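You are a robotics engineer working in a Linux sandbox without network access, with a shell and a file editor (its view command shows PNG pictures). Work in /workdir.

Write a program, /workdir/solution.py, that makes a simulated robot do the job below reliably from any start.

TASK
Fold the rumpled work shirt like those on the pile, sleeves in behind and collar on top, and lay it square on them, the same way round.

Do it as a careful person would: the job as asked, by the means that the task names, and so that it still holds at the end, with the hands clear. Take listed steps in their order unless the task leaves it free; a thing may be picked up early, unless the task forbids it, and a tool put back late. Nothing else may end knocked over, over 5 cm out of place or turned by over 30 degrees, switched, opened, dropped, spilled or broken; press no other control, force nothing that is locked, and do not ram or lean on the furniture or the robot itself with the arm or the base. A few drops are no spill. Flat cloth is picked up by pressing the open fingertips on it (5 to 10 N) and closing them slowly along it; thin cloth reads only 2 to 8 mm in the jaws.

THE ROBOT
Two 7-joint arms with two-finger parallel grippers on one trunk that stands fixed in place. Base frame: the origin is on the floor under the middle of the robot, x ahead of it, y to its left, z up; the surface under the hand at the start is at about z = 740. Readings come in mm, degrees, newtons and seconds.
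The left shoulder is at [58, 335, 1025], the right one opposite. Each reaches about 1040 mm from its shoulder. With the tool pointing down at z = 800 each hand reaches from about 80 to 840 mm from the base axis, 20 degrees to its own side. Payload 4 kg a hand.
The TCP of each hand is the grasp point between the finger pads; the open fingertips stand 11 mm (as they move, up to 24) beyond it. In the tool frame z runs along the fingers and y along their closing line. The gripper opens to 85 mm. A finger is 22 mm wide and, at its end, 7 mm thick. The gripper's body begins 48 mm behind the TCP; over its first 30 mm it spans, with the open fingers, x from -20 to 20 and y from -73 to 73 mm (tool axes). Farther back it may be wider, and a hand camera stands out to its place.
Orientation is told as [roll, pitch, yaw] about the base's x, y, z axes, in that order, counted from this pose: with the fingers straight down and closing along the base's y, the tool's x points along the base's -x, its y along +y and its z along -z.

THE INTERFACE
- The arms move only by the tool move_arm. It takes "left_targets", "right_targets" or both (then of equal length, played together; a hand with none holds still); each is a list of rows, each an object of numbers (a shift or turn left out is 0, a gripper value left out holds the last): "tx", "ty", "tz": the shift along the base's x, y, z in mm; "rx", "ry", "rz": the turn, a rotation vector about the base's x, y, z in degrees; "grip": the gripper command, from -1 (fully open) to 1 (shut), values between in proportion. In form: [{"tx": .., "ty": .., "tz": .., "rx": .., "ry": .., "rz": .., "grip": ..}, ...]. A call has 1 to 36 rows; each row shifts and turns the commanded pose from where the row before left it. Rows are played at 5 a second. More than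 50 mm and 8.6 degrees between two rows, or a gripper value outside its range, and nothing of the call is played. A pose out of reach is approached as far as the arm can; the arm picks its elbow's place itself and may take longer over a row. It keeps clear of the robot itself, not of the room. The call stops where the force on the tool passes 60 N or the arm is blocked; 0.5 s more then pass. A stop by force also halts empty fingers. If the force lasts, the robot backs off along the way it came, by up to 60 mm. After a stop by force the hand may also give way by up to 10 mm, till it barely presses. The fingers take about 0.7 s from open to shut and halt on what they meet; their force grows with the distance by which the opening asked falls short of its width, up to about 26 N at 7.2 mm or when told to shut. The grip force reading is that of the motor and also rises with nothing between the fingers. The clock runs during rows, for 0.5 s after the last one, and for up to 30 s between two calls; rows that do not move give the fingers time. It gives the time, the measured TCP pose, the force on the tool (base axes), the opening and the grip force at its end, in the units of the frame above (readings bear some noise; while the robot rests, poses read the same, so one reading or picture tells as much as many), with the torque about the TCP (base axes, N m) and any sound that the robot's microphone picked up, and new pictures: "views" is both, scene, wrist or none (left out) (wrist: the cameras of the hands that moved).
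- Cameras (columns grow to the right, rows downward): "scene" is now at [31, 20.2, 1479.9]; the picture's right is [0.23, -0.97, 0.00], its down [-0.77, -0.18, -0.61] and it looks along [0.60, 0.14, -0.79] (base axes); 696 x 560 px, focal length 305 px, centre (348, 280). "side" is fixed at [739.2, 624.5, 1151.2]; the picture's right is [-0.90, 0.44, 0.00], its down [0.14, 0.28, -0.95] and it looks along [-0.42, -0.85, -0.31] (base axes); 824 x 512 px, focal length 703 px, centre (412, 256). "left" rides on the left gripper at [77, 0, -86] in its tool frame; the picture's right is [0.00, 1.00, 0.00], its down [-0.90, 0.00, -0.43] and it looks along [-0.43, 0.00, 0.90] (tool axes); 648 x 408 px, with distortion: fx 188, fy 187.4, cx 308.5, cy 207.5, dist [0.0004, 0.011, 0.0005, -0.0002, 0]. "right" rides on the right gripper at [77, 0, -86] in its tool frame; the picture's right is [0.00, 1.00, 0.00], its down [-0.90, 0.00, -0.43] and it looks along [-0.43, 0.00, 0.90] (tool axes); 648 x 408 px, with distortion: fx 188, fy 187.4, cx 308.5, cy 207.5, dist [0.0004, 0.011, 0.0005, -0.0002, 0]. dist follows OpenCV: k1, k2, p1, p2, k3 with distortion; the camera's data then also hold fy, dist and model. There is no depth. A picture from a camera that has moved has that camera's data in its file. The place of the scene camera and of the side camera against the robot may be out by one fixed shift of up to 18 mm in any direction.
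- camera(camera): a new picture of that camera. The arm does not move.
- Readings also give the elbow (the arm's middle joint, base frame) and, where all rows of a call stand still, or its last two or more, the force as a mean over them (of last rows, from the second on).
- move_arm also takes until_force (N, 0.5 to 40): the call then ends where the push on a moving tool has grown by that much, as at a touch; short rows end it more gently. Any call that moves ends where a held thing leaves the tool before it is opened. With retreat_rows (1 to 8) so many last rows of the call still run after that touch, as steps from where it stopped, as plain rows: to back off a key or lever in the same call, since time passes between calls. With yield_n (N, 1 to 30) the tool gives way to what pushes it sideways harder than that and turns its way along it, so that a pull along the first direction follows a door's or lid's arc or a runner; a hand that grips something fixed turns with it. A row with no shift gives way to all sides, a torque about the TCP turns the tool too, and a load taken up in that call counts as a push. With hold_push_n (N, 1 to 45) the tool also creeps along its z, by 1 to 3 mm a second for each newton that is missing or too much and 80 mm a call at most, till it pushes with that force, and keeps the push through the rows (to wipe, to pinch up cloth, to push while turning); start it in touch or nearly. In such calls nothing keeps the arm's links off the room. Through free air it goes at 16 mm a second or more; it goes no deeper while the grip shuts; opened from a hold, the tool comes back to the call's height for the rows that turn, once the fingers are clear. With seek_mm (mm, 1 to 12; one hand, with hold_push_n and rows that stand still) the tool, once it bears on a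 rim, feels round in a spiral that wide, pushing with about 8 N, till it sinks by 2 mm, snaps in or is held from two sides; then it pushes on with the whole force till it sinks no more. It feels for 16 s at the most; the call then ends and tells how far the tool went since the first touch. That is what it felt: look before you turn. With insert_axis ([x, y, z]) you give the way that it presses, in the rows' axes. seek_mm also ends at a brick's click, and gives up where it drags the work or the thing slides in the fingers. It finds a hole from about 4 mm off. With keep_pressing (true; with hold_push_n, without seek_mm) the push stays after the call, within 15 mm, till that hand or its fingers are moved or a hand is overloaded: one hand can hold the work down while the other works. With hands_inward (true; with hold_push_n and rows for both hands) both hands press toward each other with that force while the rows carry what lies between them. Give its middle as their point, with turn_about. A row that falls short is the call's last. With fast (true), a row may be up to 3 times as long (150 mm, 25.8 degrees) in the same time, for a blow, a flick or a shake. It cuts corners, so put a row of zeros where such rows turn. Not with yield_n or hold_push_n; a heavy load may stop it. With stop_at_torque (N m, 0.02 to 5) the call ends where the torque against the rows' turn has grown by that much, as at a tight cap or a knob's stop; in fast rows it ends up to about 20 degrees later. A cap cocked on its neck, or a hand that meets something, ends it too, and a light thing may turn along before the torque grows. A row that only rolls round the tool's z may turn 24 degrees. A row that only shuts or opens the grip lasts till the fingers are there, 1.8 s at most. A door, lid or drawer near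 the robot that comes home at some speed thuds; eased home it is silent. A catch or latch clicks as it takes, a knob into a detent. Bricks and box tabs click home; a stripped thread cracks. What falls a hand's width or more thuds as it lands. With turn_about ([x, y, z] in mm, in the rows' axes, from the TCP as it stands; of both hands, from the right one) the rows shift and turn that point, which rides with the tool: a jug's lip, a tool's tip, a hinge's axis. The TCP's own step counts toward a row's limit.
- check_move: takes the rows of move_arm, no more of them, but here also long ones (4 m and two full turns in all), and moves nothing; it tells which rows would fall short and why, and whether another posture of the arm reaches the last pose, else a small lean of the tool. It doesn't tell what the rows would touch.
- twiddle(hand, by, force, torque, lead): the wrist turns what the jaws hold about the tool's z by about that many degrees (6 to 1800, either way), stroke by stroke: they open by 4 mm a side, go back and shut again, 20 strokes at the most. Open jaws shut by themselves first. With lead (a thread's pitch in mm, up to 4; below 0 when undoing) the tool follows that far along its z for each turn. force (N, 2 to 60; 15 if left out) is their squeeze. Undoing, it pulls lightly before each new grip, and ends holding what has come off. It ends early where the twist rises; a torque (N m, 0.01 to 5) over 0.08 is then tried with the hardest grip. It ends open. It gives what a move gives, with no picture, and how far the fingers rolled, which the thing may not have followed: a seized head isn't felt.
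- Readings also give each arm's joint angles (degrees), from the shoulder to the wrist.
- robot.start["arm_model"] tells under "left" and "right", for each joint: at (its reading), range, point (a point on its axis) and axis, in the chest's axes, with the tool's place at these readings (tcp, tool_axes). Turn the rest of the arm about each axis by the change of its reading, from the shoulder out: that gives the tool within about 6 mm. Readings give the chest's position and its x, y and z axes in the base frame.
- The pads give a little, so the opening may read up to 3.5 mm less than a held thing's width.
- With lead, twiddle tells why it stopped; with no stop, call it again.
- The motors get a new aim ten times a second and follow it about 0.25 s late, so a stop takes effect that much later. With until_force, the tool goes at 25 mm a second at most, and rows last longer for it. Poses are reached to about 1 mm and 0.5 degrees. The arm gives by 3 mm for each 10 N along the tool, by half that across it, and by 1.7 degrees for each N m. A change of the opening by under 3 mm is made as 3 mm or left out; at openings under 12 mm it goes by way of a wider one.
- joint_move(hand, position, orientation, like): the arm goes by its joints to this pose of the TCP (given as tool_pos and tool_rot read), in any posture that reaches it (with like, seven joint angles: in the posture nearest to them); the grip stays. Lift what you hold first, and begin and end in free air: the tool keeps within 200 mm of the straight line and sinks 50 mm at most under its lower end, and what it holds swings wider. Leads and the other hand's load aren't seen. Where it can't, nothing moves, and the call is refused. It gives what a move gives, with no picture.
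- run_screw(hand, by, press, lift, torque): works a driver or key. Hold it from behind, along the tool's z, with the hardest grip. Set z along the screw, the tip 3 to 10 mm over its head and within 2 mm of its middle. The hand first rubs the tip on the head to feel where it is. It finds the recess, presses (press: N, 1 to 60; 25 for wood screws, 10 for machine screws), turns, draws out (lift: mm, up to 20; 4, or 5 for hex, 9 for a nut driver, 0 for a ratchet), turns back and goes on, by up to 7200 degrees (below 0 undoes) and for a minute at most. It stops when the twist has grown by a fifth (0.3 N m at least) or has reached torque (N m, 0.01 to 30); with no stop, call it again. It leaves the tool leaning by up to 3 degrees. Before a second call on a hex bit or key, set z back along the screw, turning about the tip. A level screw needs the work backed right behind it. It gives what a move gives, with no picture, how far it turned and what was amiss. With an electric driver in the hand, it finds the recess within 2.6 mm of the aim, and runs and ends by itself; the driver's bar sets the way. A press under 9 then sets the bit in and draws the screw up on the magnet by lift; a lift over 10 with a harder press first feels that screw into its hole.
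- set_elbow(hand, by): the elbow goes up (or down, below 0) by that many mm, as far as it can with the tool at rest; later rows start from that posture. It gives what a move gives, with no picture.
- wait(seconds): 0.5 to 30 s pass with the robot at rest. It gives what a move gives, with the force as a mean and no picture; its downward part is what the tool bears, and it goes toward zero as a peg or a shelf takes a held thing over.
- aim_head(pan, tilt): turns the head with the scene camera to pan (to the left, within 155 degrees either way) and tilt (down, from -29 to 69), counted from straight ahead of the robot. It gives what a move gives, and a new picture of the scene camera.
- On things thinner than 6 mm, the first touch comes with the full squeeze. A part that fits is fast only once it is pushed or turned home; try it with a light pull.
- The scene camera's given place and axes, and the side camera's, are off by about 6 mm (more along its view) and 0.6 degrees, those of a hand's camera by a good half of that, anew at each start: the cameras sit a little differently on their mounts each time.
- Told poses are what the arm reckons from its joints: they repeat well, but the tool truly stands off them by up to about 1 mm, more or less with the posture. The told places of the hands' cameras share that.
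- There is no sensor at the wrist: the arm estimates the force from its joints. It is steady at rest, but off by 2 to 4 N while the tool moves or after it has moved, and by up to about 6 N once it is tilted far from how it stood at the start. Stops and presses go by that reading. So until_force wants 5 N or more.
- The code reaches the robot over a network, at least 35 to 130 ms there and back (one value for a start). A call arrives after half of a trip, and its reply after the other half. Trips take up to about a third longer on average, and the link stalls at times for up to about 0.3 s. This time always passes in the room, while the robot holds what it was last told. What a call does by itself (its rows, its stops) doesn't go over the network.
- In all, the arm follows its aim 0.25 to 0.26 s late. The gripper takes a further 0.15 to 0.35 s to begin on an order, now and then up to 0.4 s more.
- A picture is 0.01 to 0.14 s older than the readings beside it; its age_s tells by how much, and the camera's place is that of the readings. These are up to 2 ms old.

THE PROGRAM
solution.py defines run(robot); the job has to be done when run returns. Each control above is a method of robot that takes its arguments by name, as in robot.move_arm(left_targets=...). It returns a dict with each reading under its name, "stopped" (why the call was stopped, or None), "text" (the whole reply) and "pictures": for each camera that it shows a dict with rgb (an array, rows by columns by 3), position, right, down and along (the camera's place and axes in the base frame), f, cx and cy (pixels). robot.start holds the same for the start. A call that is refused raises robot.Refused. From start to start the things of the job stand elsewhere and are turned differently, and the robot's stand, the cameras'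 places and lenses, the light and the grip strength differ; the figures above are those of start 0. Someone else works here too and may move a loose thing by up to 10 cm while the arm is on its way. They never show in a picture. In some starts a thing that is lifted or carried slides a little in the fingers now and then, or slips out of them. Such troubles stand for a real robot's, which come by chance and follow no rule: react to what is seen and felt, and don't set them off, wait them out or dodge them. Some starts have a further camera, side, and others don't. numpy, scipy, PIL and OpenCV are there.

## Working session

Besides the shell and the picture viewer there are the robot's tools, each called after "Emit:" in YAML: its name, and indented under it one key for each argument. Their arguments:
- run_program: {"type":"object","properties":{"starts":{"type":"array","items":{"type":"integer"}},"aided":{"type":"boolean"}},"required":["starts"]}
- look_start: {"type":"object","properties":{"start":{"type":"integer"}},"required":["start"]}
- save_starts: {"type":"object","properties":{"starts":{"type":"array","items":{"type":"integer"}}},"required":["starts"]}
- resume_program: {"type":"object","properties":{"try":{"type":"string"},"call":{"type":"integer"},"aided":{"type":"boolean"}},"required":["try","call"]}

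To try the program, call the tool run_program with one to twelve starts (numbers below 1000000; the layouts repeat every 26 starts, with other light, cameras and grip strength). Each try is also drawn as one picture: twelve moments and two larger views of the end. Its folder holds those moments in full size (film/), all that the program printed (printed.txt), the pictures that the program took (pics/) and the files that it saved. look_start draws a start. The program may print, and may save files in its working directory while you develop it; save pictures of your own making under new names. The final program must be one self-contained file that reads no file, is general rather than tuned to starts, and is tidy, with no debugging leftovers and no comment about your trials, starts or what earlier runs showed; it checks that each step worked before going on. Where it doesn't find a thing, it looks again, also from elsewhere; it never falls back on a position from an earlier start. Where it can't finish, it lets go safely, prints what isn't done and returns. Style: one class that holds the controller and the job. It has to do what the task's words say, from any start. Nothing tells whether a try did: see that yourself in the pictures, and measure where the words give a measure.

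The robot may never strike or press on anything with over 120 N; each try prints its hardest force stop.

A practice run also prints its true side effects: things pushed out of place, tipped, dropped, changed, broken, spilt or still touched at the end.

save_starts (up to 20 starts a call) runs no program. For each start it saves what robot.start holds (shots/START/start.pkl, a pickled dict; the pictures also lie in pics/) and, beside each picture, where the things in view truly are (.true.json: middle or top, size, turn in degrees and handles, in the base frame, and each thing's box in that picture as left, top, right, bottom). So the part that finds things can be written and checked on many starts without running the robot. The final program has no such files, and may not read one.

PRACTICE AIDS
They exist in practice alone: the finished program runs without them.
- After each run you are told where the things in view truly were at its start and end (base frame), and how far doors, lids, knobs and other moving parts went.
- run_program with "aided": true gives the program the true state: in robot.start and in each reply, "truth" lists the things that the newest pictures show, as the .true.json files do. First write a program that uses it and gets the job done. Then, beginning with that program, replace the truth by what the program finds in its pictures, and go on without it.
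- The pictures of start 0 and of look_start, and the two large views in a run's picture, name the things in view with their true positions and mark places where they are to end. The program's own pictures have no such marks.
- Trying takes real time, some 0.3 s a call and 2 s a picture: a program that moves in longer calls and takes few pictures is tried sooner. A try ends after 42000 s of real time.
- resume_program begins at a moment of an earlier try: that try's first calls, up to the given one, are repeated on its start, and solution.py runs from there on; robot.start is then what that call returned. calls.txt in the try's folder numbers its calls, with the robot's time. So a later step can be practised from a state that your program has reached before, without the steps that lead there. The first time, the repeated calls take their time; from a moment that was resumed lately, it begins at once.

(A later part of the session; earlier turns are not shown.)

```bash
cd /workdir && cat dev/lib.py dev/vis.py
```

```text
import numpy as np, time, json, os
from scipy.spatial.transform import Rotation as Rot
R0=np.diag([-1.,1,-1]); TZ=740.
SH={'left':np.array([58,335,1025.]),'right':np.array([58,-335,1025.])}
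def rpy(r=0,p=0,y=0): return Rot.from_euler('xyz',[r,p,y],degrees=True)
def ori(az,tilt,spin): return Rot.from_euler('ZYZ',[az,-tilt,spin],degrees=True)
def azim(h,p): return np.degrees(np.arctan2(p[1]-SH[h][1],p[0]-SH[h][0]))
def gw(w): return float(np.clip(1-2*w/85,-1,1))
def tip(w): return 24-57.15*(1-np.sqrt(1-((w/2-5.5)/57.15)**2))
def wrap(a,m=360): return (a+m/2)%m-m/2
class Bot:
    def __init__(s,robot):
        s.r=robot; s.last=dict(robot.start); s.t0=time.time(); s.truth=robot.start.get('truth'); s.f=open('log.txt','a'); s.n=0
        s.start=int(os.getcwd().split('start')[-1].split('_')[0])
    def log(s,*a): print(*a,file=s.f,flush=True)
    def upd(s,res,tag=''):
        s.last.update(res); s.n+=1
        f=lambda k:np.round(s.last[k]).astype(int).tolist()
        s.log(f"#{s.n} [{s.last['t']:.1f}|{time.time()-s.t0:.0f}s] {tag} L{f('left_tool_pos')} w{s.last['left_width']} F{f('left_wrist_force')} R{f('right_tool_pos')} w{s.last['right_width']} F{f('right_wrist_force')}",res.get('stopped') or '',*[l[:170] for l in res.get('text','').split('\n') if 'reach' in l or 'sound' in l])
        if res.get('truth') and res.get('pictures'):
            s.truth=res['truth']; t=s.shirt()
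            if t: s.log('     T',np.array(t['own_corners']).astype(int).tolist(),'neck',np.array(t['neck']).astype(int).tolist(),t['lies_open'],t['top_z'])
        return res
    def J(s): s.log('     J',s.last['left_joint angles'],s.last['right_joint angles'])
    def pos(s,h): return np.array(s.last[h+'_tool_pos'],float)
    def rot(s,h): return rpy(*s.last[h+'_tool_rot'])
    def rows(s,goals,step=48,ang=8.4,n=None):
        out={h:[] for h in goals}; cur={h:(s.pos(h),s.rot(h)) for h in goals}
        for k in range(len(next(iter(goals.values())))):
            d={}; m=n or 1
            for h in goals:
                p,r,g,mm=(tuple(goals[h][k])+(None,)*4)[:4]
                p=cur[h][0] if p is None else np.array(p,float); r=cur[h][1] if r is None else r
                dp=p-cur[h][0]; dr=(r*cur[h][1].inv()).as_rotvec(degrees=True)
                m=max(m,mm or 1,int(np.ceil(np.linalg.norm(dp)/step)),int(np.ceil(np.linalg.norm(dr)/ang)))
                d[h]=(dp,dr,g); cur[h]=(p,r)
            for h,(dp,dr,g) in d.items():
                for i in range(m):
                    row=dict(zip(('tx','ty','tz','rx','ry','rz'),map(float,np.r_[dp,dr]/m)))
                    if g is not None: row['grip']=g
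                    out[h].append(row)
        return out
    def path(s,step=48,ang=None,n=None,views='none',tag='path',opts={},**goals):
        opts=dict(opts)
        if step>50: opts['fast']=True
        ang=ang or (8.4 if step<=50 else 20)
        rows=s.rows(goals,step,ang,n); N=len(next(iter(rows.values())))
        for i in range(0,N,36):
            res=s.upd(s.r.move_arm(views=views if i+36>=N else 'none',**{h+'_targets':r[i:i+36] for h,r in rows.items()},**opts),f'{tag}({N})')
            if res['stopped']: break
        return res
    def go(s,step=48,ang=None,n=None,views='none',opts={},tag='go',**goals):
        return s.path(step,ang,n,views,tag,opts,**{h:[g] for h,g in goals.items()})
    def cam(s,c):
        if c not in s.r.start['pictures']: return
        return s.upd(s.r.camera(camera=c),'cam '+c)['pictures'][c]
    def head(s,pan,tilt): return s.upd(s.r.aim_head(pan=float(pan),tilt=float(tilt)),'head')['pictures']['scene']
    def things(s):
        return s.truth or []
    def shirt(s):
        for th in s.things():
            if 'rumpled' in th['name']: return th
    def home(s):
        for h in ('left','right'):
            sg=1 if h=='left' else -1
            p=[480,sg*290,1100]
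            s.upd(s.r.joint_move(hand=h,position=p,orientation=[0,0,180],like=[6,20,0,75,0,85,-6 if h=='left' else 6]),'home')
        s.J()
    def down(s,h,p,closing):
        """tool pointing down (tilted if far) with the closing line along azimuth `closing`"""
        az=azim(h,p); d=np.hypot(*(np.array(p[:2])-SH[h][:2]))
        tilt=np.degrees(np.arcsin(np.clip((d-700)/310,0,0.9)))
        spin=180+wrap(closing-90-az-180,180)
        return ori(az,tilt,spin)
    def high(s,h,p,spin=180):
        return ori(azim(h,p),float(np.interp(p[2],[950,1400,1750],[0,65,105])),spin)
    def spin(s,h):
        r=s.rot(h); z=r.apply([0,0,-1]); az=azim(h,s.pos(h))
        tilt=np.degrees(np.arccos(-z[2]))
        if tilt>5: az=np.degrees(np.arctan2(z[1],z[0]))
        return (ori(az,tilt,0).inv()*r).as_euler('xyz',degrees=True)[2]%360
def planar(d,z,t):
    t=np.radians(t); a=d-310*np.sin(t); b=z+310*np.cos(t); r=np.hypot(a,b)
    if r>728 or r<285: return None
    q4=np.degrees(np.arccos((r*r-421**2-314.4**2)/(2*421*314.4)))
    q2=np.degrees(np.arctan2(a,b)-np.arccos((r*r+421**2-314.4**2)/(2*421*r)))
    return q2,q4,180-np.degrees(t)-q2-q4
def tilt_for(h,p):
    d=np.hypot(*(np.array(p[:2])-SH[h][:2]))
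    for t in sorted(range(-40,130,2),key=abs):
        q=planar(d,p[2]-1025,t)
        if q and q[1]>25 and abs(q[2])<105: return float(t)
    return float(np.degrees(np.arctan2(d,1025-p[2])))
def pose(h,p,yaw,tmin=0):
    """yaw: heading of the tool if it stood upright"""
    az=azim(h,p); return ori(az,tilt_for(h,p),yaw-az)
def yaw_for(h,p,closing):
    az=azim(h,p); return az+180+wrap(closing-90-az-180,180)
def unit(v): v=np.array(v,float); return v/np.linalg.norm(v)
def ang(v): return float(np.degrees(np.arctan2(v[1],v[0])))
def P(x,y,z): return np.array([x,y,z],float)
class Bot2(Bot):
    yaw={'left':180.,'right':180.}
    def tips(s,h):
        return s.pos(h)+s.rot(h).apply([0,0,-1])*22
    def carry(s,step=48,views='none',tag='carry',opts={},**ways):
        """ways: hand -> list of (finger tip point, yaw or None, grip or None, min rows)"""
        goals={h:[] for h in ways}; cur={h:s.tips(h) for h in ways}
        for k in range(len(next(iter(ways.values())))):
            w={h:(tuple(ways[h][k])+(None,)*4)[:4] if isinstance(ways[h][k],tuple) else (ways[h][k],None,None,None) for h in ways}
            tgt={h:cur[h] if w[h][0] is None else np.array(w[h][0],float) for h in ways}
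            yw={h:s.yaw[h] if w[h][1] is None else w[h][1] for h in ways}
            m=max(max(1,w[h][3] or 1,int(np.ceil(np.linalg.norm(tgt[h]-cur[h])/(step*.97))),int(np.ceil(abs(yw[h]-s.yaw[h])/(8 if step<=50 else 19)))) for h in ways)
            for h in ways:
                for i in range(1,m+1):
                    q=cur[h]+(tgt[h]-cur[h])*i/m; r=pose(h,q+[0,0,22],s.yaw[h]+(yw[h]-s.yaw[h])*i/m)
                    goals[h].append((q-r.apply([0,0,-1])*22,r,w[h][2]))
                cur[h]=tgt[h]; s.yaw[h]=yw[h]
        return s.path(step=49.5 if step<=50 else 148,ang=8.5 if step<=50 else 25,views=views,tag=tag,opts=opts,**goals)
    def pinch(s,w=40,thick=2,lift=60,z=TZ,**g):
        """g: hand -> (xy, closing azimuth)"""
        over={};way={}
        for h,(p,c) in g.items():
            y=yaw_for(h,p,c); q=P(p[0],p[1],z+thick)
            over[h]=[(q+[0,0,110],y,gw(w))]
            way[h]=[q+[0,0,12],(q+[0,0,-1.5],None,None,2),(None,None,1),q+[0,0,lift]]
        s.carry(step=110,tag='over',**over)
        s.carry(tag='pinch',**way)
    def release(s,*hands,w=40,up=120):
        s.carry(tag='release',**{h:[(None,None,gw(w)),s.tips(h)+[0,0,up]] for h in hands})
    def corners(s): return np.array(s.shirt()['own_corners'],float)
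from vis import mosaic,outline
HANDS=('left','right')
class Bot3(Bot2):
    def glide(s,step=48,views='none',tag='glide',ease=3,yaws={},pre={},post={},**ways):
        """both hands along polylines with eased ends; pre/post: extra way points for carry"""
        pts={h:np.array([s.tips(h) if not pre.get(h) else pre['_'+h]]+list(ways[h])) for h in ways}
        seg=np.max([np.linalg.norm(np.diff(p,axis=0),axis=1) for p in pts.values()],axis=0); cum=np.r_[0,np.cumsum(seg)]
        n=max(2,int(np.ceil(cum[-1]/(step*.93)))+ease)
        n=max([n]+[int(abs(yaws[h]-s.yaw[h])/7)+ease for h in yaws])
        v=np.minimum(1,np.minimum(np.arange(1,n+1),np.arange(n,0,-1))/(ease+1)); u=np.cumsum(v)/v.sum()
        out={}
        for h in ways:
            q=np.stack([np.interp(u*cum[-1],cum,pts[h][:,i]) for i in range(3)],1)
            out[h]=[(q[i],s.yaw[h]+(yaws.get(h,s.yaw[h])-s.yaw[h])*u[i]) for i in range(n)]+list(post.get(h,[]))
        return s.carry(step=step,views=views,tag=tag,**out)
    def wipe(s,w=22,far=45,**g):
        s.carry(tag='wipe',**{h:[(None,None,gw(w)),(s.tips(h)+P(*unit(d[:2])*far,0),None,None,2),s.tips(h)+P(*unit(d[:2])*far,90)] for h,d in g.items()})
    def survey(s,edge,yc,near=None):
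        pics=[]; xs=[edge+190,edge+480]
        if s.tips('left')[0]>edge+330: xs=xs[::-1]
        for x in xs:
            r=s.carry(step=130,views='wrist',tag='survey',left=[(P(x,yc+220,1080),180,-1)],right=[(P(x,yc-220,1080),180,-1)])
            pics+=[r['pictures'][h] for h in HANDS]
        S,C=mosaic(pics); import cv2; cv2.imwrite(f'map{s.n:02d}.png',C[:,:,::-1])
        s.o=outline(S,s.shirt()['centre'][:2]); return s.o
import numpy as np, cv2
from geo import project
X0,X1,Y0,Y1,RES=100,1120,-1000,1000,2.0
XS=np.arange(X1,X0,-RES); YS=np.arange(Y1,Y0,-RES); GX,GY=np.meshgrid(XS,YS,indexing='ij')
def to_px(p): p=np.asarray(p,float); return np.stack([(Y1-p[...,1])/RES,(X1-p[...,0])/RES],-1)
def to_xy(c): c=np.asarray(c,float); return np.stack([X1-c[...,1]*RES,Y1-c[...,0]*RES],-1)
def blueness(rgb):
    f=cv2.GaussianBlur(rgb.astype(np.float32),(0,0),0.7)+6
    b=np.log(f[...,2]/f[...,0])
    lit=f.mean(-1)>45
    return b-np.percentile(b[lit],45)
def mosaic(pics,z=744):
    S=np.zeros(GX.shape,np.float32); W=S.copy(); C=np.zeros(GX.shape+(3,),np.float32)
    for p in pics:
        X=np.stack([GX,GY,np.full_like(GX,z)],-1); uv=project(p,X).astype(np.float32)
        h,w=p['rgb'].shape[:2]; d=X-p['position']; r2=(d*d).sum(-1)
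        front=(d@p['along'])/np.sqrt(r2)>0.45
        lim=232 if 'dist' in p else h
        m=np.clip(np.minimum(np.minimum(uv[...,0],w-1-uv[...,0]),np.minimum(uv[...,1],lim-uv[...,1]))/15,0,1)*front
        wt=(m*(2e5/r2)**4).astype(np.float32)
        S+=wt*cv2.remap(blueness(p['rgb']),uv[...,0],uv[...,1],cv2.INTER_LINEAR); W+=wt
        C+=wt[...,None]*cv2.remap(p['rgb'],uv[...,0],uv[...,1],cv2.INTER_CUBIC)
    W+=1e-12
    return S/W,(C/W[...,None]).astype(np.uint8)
def outline(S,near,thr=0.33):
    m=cv2.morphologyEx((S>thr).astype(np.uint8),cv2.MORPH_OPEN,np.ones((3,3),np.uint8))
    cs=[c for c in cv2.findContours(m,cv2.RETR_EXTERNAL,cv2.CHAIN_APPROX_NONE)[0] if cv2.contourArea(c)*RES**2>8000]
    q=tuple(map(float,to_px(near)))
    c=max(cs,key=lambda c:cv2.pointPolygonTest(c,q,True))
    return to_xy(c[:,0])
```

Emit:
run_program:
  starts: [0,7,13,15,17,9]
  aided: true

```text
start 0: the program ran to its end; ended at 77 s after 23 calls; force stops 0; side effects: none; picture: runs/007_start0/film.png
truly, at the start (base frame, mm): rumpled work shirt middle [594.0, 103.0, 785.0], its own corners (two of the hem, then the upper outer ends) [[593.0, 115.0, 795.0], [513.0, 74.0, 741.0], [569.0, 113.0, 741.0], [622.0, -19.0, 741.0]], the middle of its top edge [598.0, 65.0, 744.0], 13% lying open; boxed cell middle [568.0, 505.0, 750.0], turned 5.0 degrees
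truly, at the end (base frame, mm): rumpled work shirt middle [733.0, -17.0, 747.0], its own corners (two of the hem, then the upper outer ends) [[383.0, -219.0, 742.0], [421.0, 247.0, 761.0], [900.0, 288.0, 741.0], [907.0, -280.0, 741.0]], the middle of its top edge [829.0, -50.0, 742.0], 76% lying open; boxed cell middle [568.0, 505.0, 750.0], turned 5.0 degrees
truly, parts that move: brown accessory box lid flap turns from 90 (shut) to 0 (open) degrees: 0 at the start, 0 to 0 on the way, 0 at the end; brown accessory box left lid wing turns from 90 (shut) to 0 (open) degrees: 0 at the start, 0 to 0 on the way, 0 at the end; brown accessory box lid turns from 90 (shut) to 0 (open) degrees: 0 at the start, 0 to 0 on the way, 0 at the end; brown accessory box right lid wing turns from 90 (shut) to 0 (open) degrees: 0 at the start, 0 to 0 on the way, 0 at the end

start 7: the program ran to its end; ended at 74 s after 23 calls; force stops 0; side effects: none; picture: runs/007_start7/film.png
truly, at the start (base frame, mm): rumpled work shirt middle [497.0, 107.0, 785.0], its own corners (two of the hem, then the upper outer ends) [[494.0, 119.0, 795.0], [419.0, 68.0, 741.0], [471.0, 113.0, 741.0], [539.0, -11.0, 741.0]], the middle of its top edge [505.0, 70.0, 744.0], 13% lying open; boxed cell middle [468.0, 555.0, 750.0], turned 5.0 degrees
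truly, at the end (base frame, mm): rumpled work shirt middle [558.0, 55.0, 748.0], its own corners (two of the hem, then the upper outer ends) [[300.0, 245.0, 742.0], [290.0, -195.0, 741.0], [778.0, -268.0, 741.0], [766.0, 382.0, 747.0]], the middle of its top edge [661.0, 64.0, 742.0], 73% lying open
truly, parts that move: brown accessory box lid flap turns from 90 (shut) to 0 (open) degrees: 0 at the start, 0 to 0 on the way, 0 at the end; brown accessory box right lid wing turns from 90 (shut) to 0 (open) degrees: 0 at the start, 0 to 0 on the way, 0 at the end; brown accessory box lid turns from 90 (shut) to 0 (open) degrees: 0 at the start, 0 to 0 on the way, 0 at the end; brown accessory box left lid wing turns from 90 (shut) to 0 (open) degrees: 0 at the start, 0 to 0 on the way, 0 at the end

start 13: the program ran to its end; ended at 86 s after 23 calls; force stops 0; side effects: none; picture: runs/007_start13/film.png
truly, at the start (base frame, mm): rumpled work shirt middle [421.0, 50.0, 785.0], its own corners (two of the hem, then the upper outer ends) [[415.0, 61.0, 795.0], [357.0, -8.0, 741.0], [394.0, 49.0, 741.0], [494.0, -52.0, 741.0]], the middle of its top edge [439.0, 16.0, 744.0], 13% lying open; boxed cell middle [468.0, 505.0, 750.0], turned 5.0 degrees; brown accessory box lid flap middle [433.0, 628.0, 741.0], turned to 0.0 degrees (shut 90.0, open 0.0)
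truly, at the end (base frame, mm): rumpled work shirt middle [623.0, -14.0, 745.0], its own corners (two of the hem, then the upper outer ends) [[399.0, 336.0, 755.0], [832.0, 345.0, 750.0], [765.0, -183.0, 760.0], [297.0, -205.0, 753.0]], the middle of its top edge [667.0, -307.0, 742.0], 86% lying open; boxed cell middle [468.0, 505.0, 750.0], turned 5.0 degrees
truly, parts that move: brown accessory box lid flap turns from 90 (shut) to 0 (open) degrees: 0 at the start, 0 to 0 on the way, 0 at the end; brown accessory box left lid wing turns from 90 (shut) to 0 (open) degrees: 0 at the start, 0 to 0 on the way, 0 at the end; brown accessory box lid turns from 90 (shut) to 0 (open) degrees: 0 at the start, 0 to 0 on the way, 0 at the end; brown accessory box right lid wing turns from 90 (shut) to 0 (open) degrees: 0 at the start, 0 to 0 on the way, 0 at the end

start 15: the program ran to its end; ended at 76 s after 23 calls; force stops 0; side effects: none; picture: runs/007_start15/film.png
truly, at the start (base frame, mm): rumpled work shirt middle [458.0, 57.0, 785.0], its own corners (two of the hem, then the upper outer ends) [[456.0, 69.0, 795.0], [379.0, 22.0, 741.0], [433.0, 65.0, 741.0], [496.0, -62.0, 741.0]], the middle of its top edge [465.0, 20.0, 744.0], 13% lying open; boxed cell middle [518.0, 455.0, 750.0], turned 5.0 degrees
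truly, at the end (base frame, mm): rumpled work shirt middle [677.0, -44.0, 749.0], its own corners (two of the hem, then the upper outer ends) [[506.0, 323.0, 742.0], [889.0, 116.0, 757.0], [788.0, -261.0, 744.0], [353.0, -146.0, 741.0]], the middle of its top edge [714.0, -234.0, 742.0], 67% lying open; boxed cell middle [518.0, 455.0, 750.0], turned 5.0 degrees
truly, parts that move: brown accessory box lid flap turns from 90 (shut) to 0 (open) degrees: 0 at the start, 0 to 0 on the way, 0 at the end; brown accessory box left lid wing turns from 90 (shut) to 0 (open) degrees: 0 at the start, 0 to 0 on the way, 0 at the end; brown accessory box lid turns from 90 (shut) to 0 (open) degrees: 0 at the start, 0 to 0 on the way, 0 at the end

start 17: the program ran to its end; ended at 85 s after 23 calls; force stops 0; side effects: none; picture: runs/007_start17/film.png
truly, at the start (base frame, mm): rumpled work shirt middle [446.0, 131.0, 785.0], its own corners (two of the hem, then the upper outer ends) [[443.0, 143.0, 795.0], [368.0, 93.0, 741.0], [420.0, 137.0, 741.0], [488.0, 13.0, 741.0]], the middle of its top edge [454.0, 94.0, 744.0], 13% lying open
truly, at the end (base frame, mm): rumpled work shirt middle [613.0, 18.0, 744.0], its own corners (two of the hem, then the upper outer ends) [[467.0, 383.0, 742.0], [901.0, 312.0, 742.0], [898.0, -194.0, 741.0], [275.0, -74.0, 741.0]], the middle of its top edge [550.0, -267.0, 742.0], 92% lying open; boxed cell middle [468.0, 505.0, 750.0], turned 5.0 degrees
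truly, parts that move: brown accessory box lid flap turns from 90 (shut) to 0 (open) degrees: 0 at the start, 0 to 0 on the way, 0 at the end; brown accessory box left lid wing turns from 90 (shut) to 0 (open) degrees: 0 at the start, 0 to 0 on the way, 0 at the end; brown accessory box lid turns from 90 (shut) to 0 (open) degrees: 0 at the start, 0 to 0 on the way, 0 at the end; brown accessory box right lid wing turns from 90 (shut) to 0 (open) degrees: 0 at the start, 0 to 0 on the way, 0 at the end

start 9: the program ran to its end; ended at 74 s after 23 calls; force stops 0; side effects: none; picture: runs/007_start9/film.png
truly, at the start (base frame, mm): rumpled work shirt middle [577.0, 66.0, 785.0], its own corners (two of the hem, then the upper outer ends) [[579.0, 78.0, 795.0], [491.0, 60.0, 741.0], [555.0, 82.0, 741.0], [571.0, -59.0, 741.0]], the middle of its top edge [571.0, 28.0, 744.0], 13% lying open; boxed cell middle [618.0, 455.0, 750.0], turned 5.0 degrees
truly, at the end (base frame, mm): rumpled work shirt middle [809.0, 20.0, 748.0], its own corners (two of the hem, then the upper outer ends) [[601.0, 336.0, 742.0], [1058.0, 352.0, 748.0], [1027.0, -218.0, 745.0], [461.0, -117.0, 741.0]], the middle of its top edge [830.0, -188.0, 742.0], 76% lying open; boxed cell middle [618.0, 455.0, 750.0], turned 5.0 degrees
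truly, parts that move: brown accessory box lid flap turns from 90 (shut) to 0 (open) degrees: 0 at the start, 0 to 0 on the way, 0 at the end; brown accessory box left lid wing turns from 90 (shut) to 0 (open) degrees: 0 at the start, 0 to 0 on the way, 0 at the end; brown accessory box lid turns from 90 (shut) to 0 (open) degrees: 0 at the start, 0 to 0 on the way, 0 at the end
```

Emit:
resume_program:
  try: "006_start7"
  call: 24
  aided: true

```text
start 7: the program ran to its end; ended at 194 s after 35 calls; force stops 0; side effects: none; picture: runs/008_start7/film.png
truly, at the start (base frame, mm): rumpled work shirt middle [497.0, 107.0, 785.0], its own corners (two of the hem, then the upper outer ends) [[494.0, 119.0, 795.0], [419.0, 68.0, 741.0], [471.0, 113.0, 741.0], [539.0, -11.0, 741.0]], the middle of its top edge [505.0, 70.0, 744.0], 13% lying open; boxed cell middle [468.0, 555.0, 750.0], turned 5.0 degrees
truly, at the end (base frame, mm): rumpled work shirt middle [536.0, 32.0, 766.0], its own corners (two of the hem, then the upper outer ends) [[433.0, -192.0, 771.0], [338.0, -48.0, 746.0], [576.0, 45.0, 785.0], [643.0, 236.0, 751.0]], the middle of its top edge [484.0, -16.0, 791.0], 24% lying open
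truly, parts that move: brown accessory box lid flap turns from 90 (shut) to 0 (open) degrees: 0 at the start, 0 to 0 on the way, 0 at the end
```

```bash
cd /workdir && for d in runs/007_* runs/008*; do echo $d; grep wall $d/log.txt; ls $d/map*; done; cat runs/008_start7/log.txt; cat runs/007_start17/log.txt
```

```text
runs/007_start0
wall 1798419673.9514117
wall 1798421660.8316956
runs/007_start0/map16.png
runs/007_start0/map23.png
runs/007_start13
wall 1798419675.3612676
wall 1798421891.2805197
runs/007_start13/map16.png
runs/007_start13/map23.png
runs/007_start15
wall 1798419675.6749232
wall 1798421646.1876688
runs/007_start15/map16.png
runs/007_start15/map23.png
runs/007_start17
wall 1798419676.087991
wall 1798421837.348407
runs/007_start17/map16.png
runs/007_start17/map23.png
runs/007_start7
wall 1798419676.0162659
wall 1798421509.371664
runs/007_start7/map16.png
runs/007_start7/map23.png
runs/007_start9
wall 1798419678.8228104
wall 1798421616.0245376
runs/007_start9/map16.png
runs/007_start9/map23.png
runs/008_start7
wall 1798423838.0370688
wall 1798425660.2643166
runs/008_start7/map03.png
runs/008_start7/map10.png
runs/008_start7/map16.png
runs/008_start7/map22.png
runs/008_start7/map29.png
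runs/008_start7/map35.png
wall 1798423838.0370688
#1 [87.9|3s] head L[470, 389, 1220] w85.2 F[0, 0, 1] R[470, -270, 1222] w85.2 F[1, -1, 5] 
     T [[279, -227, 754], [252, 253, 744], [774, 366, 754], [775, -249, 770]] neck [724, 67, 742] 0.76 785.0
#2 [89.8|11s] survey(2) L[400, 250, 1104] w85.2 F[1, 0, 0] R[400, -190, 1102] w85.2 F[0, 0, 4] 
     T [[279, -227, 754], [252, 253, 744], [774, 366, 754], [775, -249, 770]] neck [724, 67, 742] 0.76 785.0
#3 [92.6|20s] survey(3) L[687, 250, 1103] w85.2 F[0, 1, 0] R[686, -190, 1104] w85.2 F[-1, 0, 4] 
     T [[279, -227, 754], [252, 253, 744], [774, 366, 754], [775, -249, 770]] neck [724, 67, 742] 0.76 785.0
#4 [96.4|29s] over(5) L[264, 247, 872] w40.4 F[0, 2, 1] R[288, -216, 873] w40.0 F[2, -1, 3] 
#5 [99.5|82s] pinch(8) L[264, 246, 824] w3.6 F[1, 0, 0] R[288, -215, 824] w2.0 F[0, 1, 3] 
#6 [103.6|193s] hang(14) L[829, 261, 1380] w3.2 F[0, -2, 0] R[831, -203, 1379] w2.0 F[2, 5, 2] 
     T [[842, -200, 1372], [853, 256, 1366], [881, 288, 844], [891, -238, 842]] neck [874, 38, 742] 0.12 1386.0
#7 [108.7|320s] lay(22) L[252, 257, 769] w3.2 F[1, 2, 2] R[248, -198, 771] w2.0 F[3, -2, 3] 
#8 [110.2|354s] wipe(5) L[212, 278, 858] w22.4 F[0, 1, 1] R[207, -218, 859] w22.0 F[1, -2, 4] 
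#9 [112.0|377s] survey(4) L[400, 250, 1103] w85.2 F[1, 1, -1] R[401, -190, 1102] w85.2 F[2, 0, 5] 
     T [[209, -205, 742], [212, 262, 727], [749, 275, 747], [775, -221, 753]] neck [868, 61, 742] 0.92 779.0
#10 [113.8|382s] survey(3) L[688, 250, 1101] w85.2 F[0, 1, 1] R[687, -190, 1102] w85.2 F[-1, 0, 2] 
     T [[209, -205, 742], [212, 262, 727], [749, 275, 747], [775, -221, 753]] neck [868, 61, 742] 0.92 779.0
#11 [117.8|391s] over(7) L[757, 296, 875] w40.0 F[0, 2, -1] R[226, 256, 873] w40.8 F[0, 0, 3] 
#12 [124.8|572s] pinch(7) L[757, 296, 778] w3.6 F[0, 1, 0] R[231, 256, 780] w2.4 F[2, 0, 3] 
#13 [127.8|657s] fold(12) L[752, 46, 772] w3.6 F[-1, 2, 3] R[227, 93, 772] w2.4 F[1, 1, 4] 
#14 [129.3|700s] wipe(5) L[750, 12, 862] w21.6 F[-1, 0, -2] R[227, 57, 862] w22.4 F[0, 0, 3] 
#15 [131.7|712s] survey(5) L[688, 251, 1101] w85.2 F[1, 1, 0] R[686, -190, 1102] w85.2 F[1, 0, 3] 
     T [[206, -195, 750], [194, 103, 741], [748, 113, 756], [773, -221, 753]] neck [866, 63, 742] 0.7 780.0
#16 [133.8|719s] survey(3) L[400, 250, 1102] w85.2 F[0, 1, 0] R[400, -190, 1102] w85.2 F[1, 1, 4] 
     T [[206, -195, 750], [194, 103, 741], [748, 113, 756], [773, -221, 753]] neck [866, 63, 742] 0.7 780.0
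#17 [137.2|727s] over(5) L[224, -180, 875] w39.6 F[1, 0, -1] R[756, -221, 876] w40.4 F[1, 0, 3] 
#18 [140.9|819s] pinch(7) L[224, -181, 778] w2.8 F[0, 1, 0] R[757, -223, 778] w5.6 F[2, 1, 4] 
#19 [143.5|901s] fold(10) L[225, -55, 776] w2.4 F[0, 2, 1] R[755, -21, 776] w5.6 F[1, 1, 4] 
#20 [145.1|943s] wipe(5) L[225, -20, 866] w21.6 F[0, 1, 0] R[753, 13, 865] w22.4 F[1, 0, 1] 
#21 [147.6|956s] survey(4) L[400, 250, 1102] w85.2 F[0, 1, 0] R[400, -190, 1102] w84.8 F[2, 1, 4] 
     T [[213, -19, 759], [195, 96, 740], [747, 112, 755], [775, 5, 760]] neck [865, 55, 742] 0.53 782.0
#22 [149.8|962s] survey(3) L[687, 250, 1101] w85.2 F[-2, 1, 1] R[688, -191, 1102] w84.8 F[0, -1, 4] 
     T [[213, -19, 759], [195, 96, 740], [747, 112, 755], [775, 5, 760]] neck [865, 55, 742] 0.53 782.0
#23 [153.0|970s] over(5) L[796, 153, 876] w40.0 F[-1, 0, 1] R[793, -101, 875] w39.6 F[2, 0, 4] 
#24 [160.8|1176s] pinch(7) L[796, 154, 786] w2.4 F[1, 1, -1] R[793, -102, 785] w0.8 F[2, 2, 4] 
#25 [165.7|1290s] hang(18) L[502, 159, 1349] w2.4 F[0, 1, -1] R[501, -100, 1349] w0.8 F[1, 2, 3] 
     T [[396, 25, 754], [347, 132, 746], [466, 110, 1112], [539, 228, 872]] neck [584, 157, 1222] 0.14 1337.0
#26 [171.5|1448s] drape(21) L[396, 155, 778] w2.4 F[3, 2, 7] R[396, -96, 776] w0.8 F[0, 0, 4] 
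#27 [173.9|1534s] wipe(5) L[348, 156, 865] w21.6 F[0, 0, 0] R[351, -96, 867] w21.6 F[1, 1, 3] 
#28 [175.5|1551s] survey(5) L[401, 250, 1103] w85.2 F[-1, 2, 0] R[400, -189, 1102] w85.2 F[1, -2, 2] 
     T [[397, 37, 760], [350, 132, 746], [607, 141, 797], [641, 266, 744]] neck [496, 112, 807] 0.19 841.0
#29 [178.1|1558s] survey(3) L[688, 250, 1102] w85.2 F[0, 1, -1] R[687, -191, 1102] w85.2 F[1, 0, 2] 
     T [[397, 37, 760], [350, 132, 746], [607, 141, 797], [641, 266, 744]] neck [496, 112, 807] 0.19 841.0
#30 [180.1|1563s] over(4) L[688, 250, 1102] w85.2 F[-2, 1, -1] R[469, 6, 878] w55.2 F[0, -2, 4] 
#31 [184.2|1662s] pinch(7) L[688, 251, 1102] w85.2 F[0, 1, 0] R[470, 6, 782] w4.4 F[1, 0, 2] 
#32 [186.8|1735s] drag(10) L[688, 251, 1102] w85.2 F[0, 1, 0] R[470, -178, 788] w4.4 F[1, 1, 5] 
     T [[418, -181, 794], [338, -48, 746], [575, 44, 786], [643, 236, 751]] neck [483, -16, 791] 0.23 828.0
#33 [188.5|1787s] wipe(5) L[688, 251, 1102] w85.2 F[0, 0, 0] R[470, -224, 877] w35.6 F[0, -1, 5] 
#34 [191.5|1814s] survey(3) L[688, 251, 1101] w85.2 F[0, 1, 0] R[686, -190, 1102] w84.8 F[-1, 1, 4] 
     T [[433, -192, 771], [338, -48, 746], [576, 45, 785], [643, 236, 751]] neck [484, -16, 791] 0.24 828.0
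#35 [194.0|1822s] survey(3) L[400, 250, 1102] w85.2 F[0, 1, 0] R[402, -190, 1102] w84.8 F[1, 1, 4] 
     T [[433, -192, 771], [338, -48, 746], [576, 45, 785], [643, 236, 751]] neck [484, -16, 791] 0.24 828.0
wall 1798425660.2643166
wall 1798419676.087991
#1 [8.4|17s] home L[480, 290, 1100] w85.1 F[1, 0, 0] R[453, -79, 1126] w85.1 F[-1, 0, 0] 
#2 [16.4|33s] home L[480, 290, 1100] w85.1 F[2, 0, 1] R[480, -290, 1100] w85.1 F[0, 2, -1] 
     J [-0.1, 15.2, -7.4, 79.0, 2.0, 85.9, -7.1] [11.8, 14.9, 9.1, 79.2, -2.3, 86.3, -2.9]
#3 [18.1|37s] carry(2) L[471, 408, 1122] w85.1 F[1, -2, 0] R[480, -290, 1100] w85.1 F[0, 1, -1] 
#4 [19.4|41s] head L[471, 409, 1122] w85.1 F[1, -2, 0] R[480, -290, 1100] w85.1 F[0, 1, -1] 
     T [[443, 143, 795], [368, 93, 741], [420, 137, 741], [488, 13, 741]] neck [454, 94, 744] 0.13 873.0
#5 [22.0|46s] over(6) L[471, 409, 1122] w85.1 F[3, -1, 0] R[542, 141, 879] w50.5 F[0, 1, 0] 
#6 [27.3|352s] pinch(8) L[471, 409, 1122] w85.1 F[3, -1, 0] R[539, 141, 827] w2.6 F[-3, -1, 1] 
#7 [30.8|511s] lift(11) L[471, 409, 1122] w85.1 F[2, 0, 0] R[499, 314, 1397] w2.3 F[-1, -1, -2] 
#8 [35.5|679s] line(17) L[471, 409, 1122] w85.1 F[3, -1, 0] R[510, -169, 923] w2.3 F[-1, 0, -1] 
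#9 [37.2|762s] carry(2) L[509, 352, 973] w85.1 F[1, 0, 0] R[510, -169, 923] w2.3 F[-1, 1, -1] 
     T [[440, 99, 755], [537, 339, 742], [534, 268, 746], [508, -220, 772]] neck [498, 39, 742] 0.23 929.0
#10 [38.8|840s] over(2) L[552, 334, 873] w40.3 F[1, 0, 0] R[510, -169, 923] w2.3 F[-3, -1, 0] 
#11 [46.9|1232s] pinch(8) L[552, 334, 823] w3.6 F[2, -2, 0] R[510, -169, 923] w2.3 F[-2, -2, -1] 
#12 [49.7|1312s] hang(9) L[758, 351, 1219] w3.6 F[0, -3, 0] R[758, -234, 1219] w2.3 F[0, 3, 0] 
     T [[734, 9, 907], [759, 350, 1191], [869, 89, 776], [784, -297, 1072]] neck [811, -235, 898] 0.2 1224.0
#13 [53.8|1432s] lay(17) L[335, 353, 770] w3.6 F[3, -2, 0] R[336, -233, 771] w2.3 F[2, 2, 2] 
#14 [55.9|1522s] wipe(5) L[296, 373, 860] w21.4 F[1, 0, -1] R[295, -254, 859] w22.4 F[-1, 0, -2] 
#15 [58.1|1533s] survey(6) L[399, 281, 1102] w85.1 F[2, 0, -1] R[400, -161, 1103] w84.8 F[-1, 0, 0] 
     T [[582, 12, 742], [311, 331, 742], [738, 89, 741], [437, -282, 741]] neck [630, -256, 742] 0.58 779.0
#16 [60.6|1541s] survey(3) L[688, 280, 1103] w85.1 F[1, 0, -2] R[686, -161, 1102] w84.8 F[1, -1, 0] 
     T [[582, 12, 742], [311, 331, 742], [738, 89, 741], [437, -282, 741]] neck [630, -256, 742] 0.58 779.0
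#17 [64.2|1549s] over(6) L[322, 322, 872] w40.9 F[1, -1, 1] R[734, 80, 872] w39.9 F[-1, -1, 0] 
#18 [69.2|1777s] pinch(8) L[320, 323, 824] w3.3 F[2, -1, -2] R[734, 82, 823] w3.3 F[-1, 1, -1] 
#19 [72.8|1946s] hang(14) L[237, 306, 1398] w3.3 F[2, 0, -1] R[240, -192, 1398] w3.3 F[-2, 1, -1] 
     T [[257, 368, 938], [252, 304, 1377], [263, -184, 1372], [273, -84, 741]] neck [189, -256, 1039] 0.12 1399.0
#20 [77.7|2094s] lay(21) L[859, 306, 770] w3.3 F[-1, -1, 3] R[858, -186, 770] w3.3 F[-4, 0, 2] 
#21 [80.1|2147s] wipe(5) L[895, 326, 855] w22.4 F[3, 0, 1] R[895, -206, 855] w22.1 F[-2, 1, 0] 
#22 [82.6|2154s] survey(4) L[689, 281, 1103] w85.1 F[1, -1, 0] R[687, -162, 1103] w84.8 F[-1, 0, 1] 
     T [[467, 383, 742], [901, 312, 742], [898, -194, 741], [275, -74, 741]] neck [550, -267, 742] 0.92 767.0
#23 [85.2|2161s] survey(3) L[401, 280, 1103] w85.1 F[2, 0, -1] R[401, -160, 1103] w84.8 F[-1, 0, -2] 
     T [[467, 383, 742], [901, 312, 742], [898, -194, 741], [275, -74, 741]] neck [550, -267, 742] 0.92 767.0
wall 1798421837.348407
```

```bash
cd /workdir && cat > dev/maps.py <<'E'
import sys,cv2,numpy as np
out,cols,sc=sys.argv[1],int(sys.argv[2]),float(sys.argv[3]); ims=[]
for f in sys.argv[4:]:
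    im=cv2.imread(f)[:,250:750].copy(); im=cv2.resize(im,None,fx=sc,fy=sc,interpolation=cv2.INTER_AREA if sc<1 else cv2.INTER_CUBIC)
    cv2.putText(im,f.replace('runs/','').replace('.png',''),(4,14),0,.45,(0,255,255),1); ims.append(im)
while len(ims)%cols: ims.append(ims[0]*0)
cv2.imwrite(f'view/{out}.png',np.vstack([np.hstack(ims[i:i+cols]) for i in range(0,len(ims),cols)]))
E
python3 dev/maps.py a 3 1 runs/007_start{0,7,13,15,17,9}/map16.png; python3 dev/maps.py b 3 1 runs/007_start{0,7,13,15,17,9}/map23.png; python3 dev/maps.py c 3 1 runs/008_start7/map*.png
```

```text
(no output)
```

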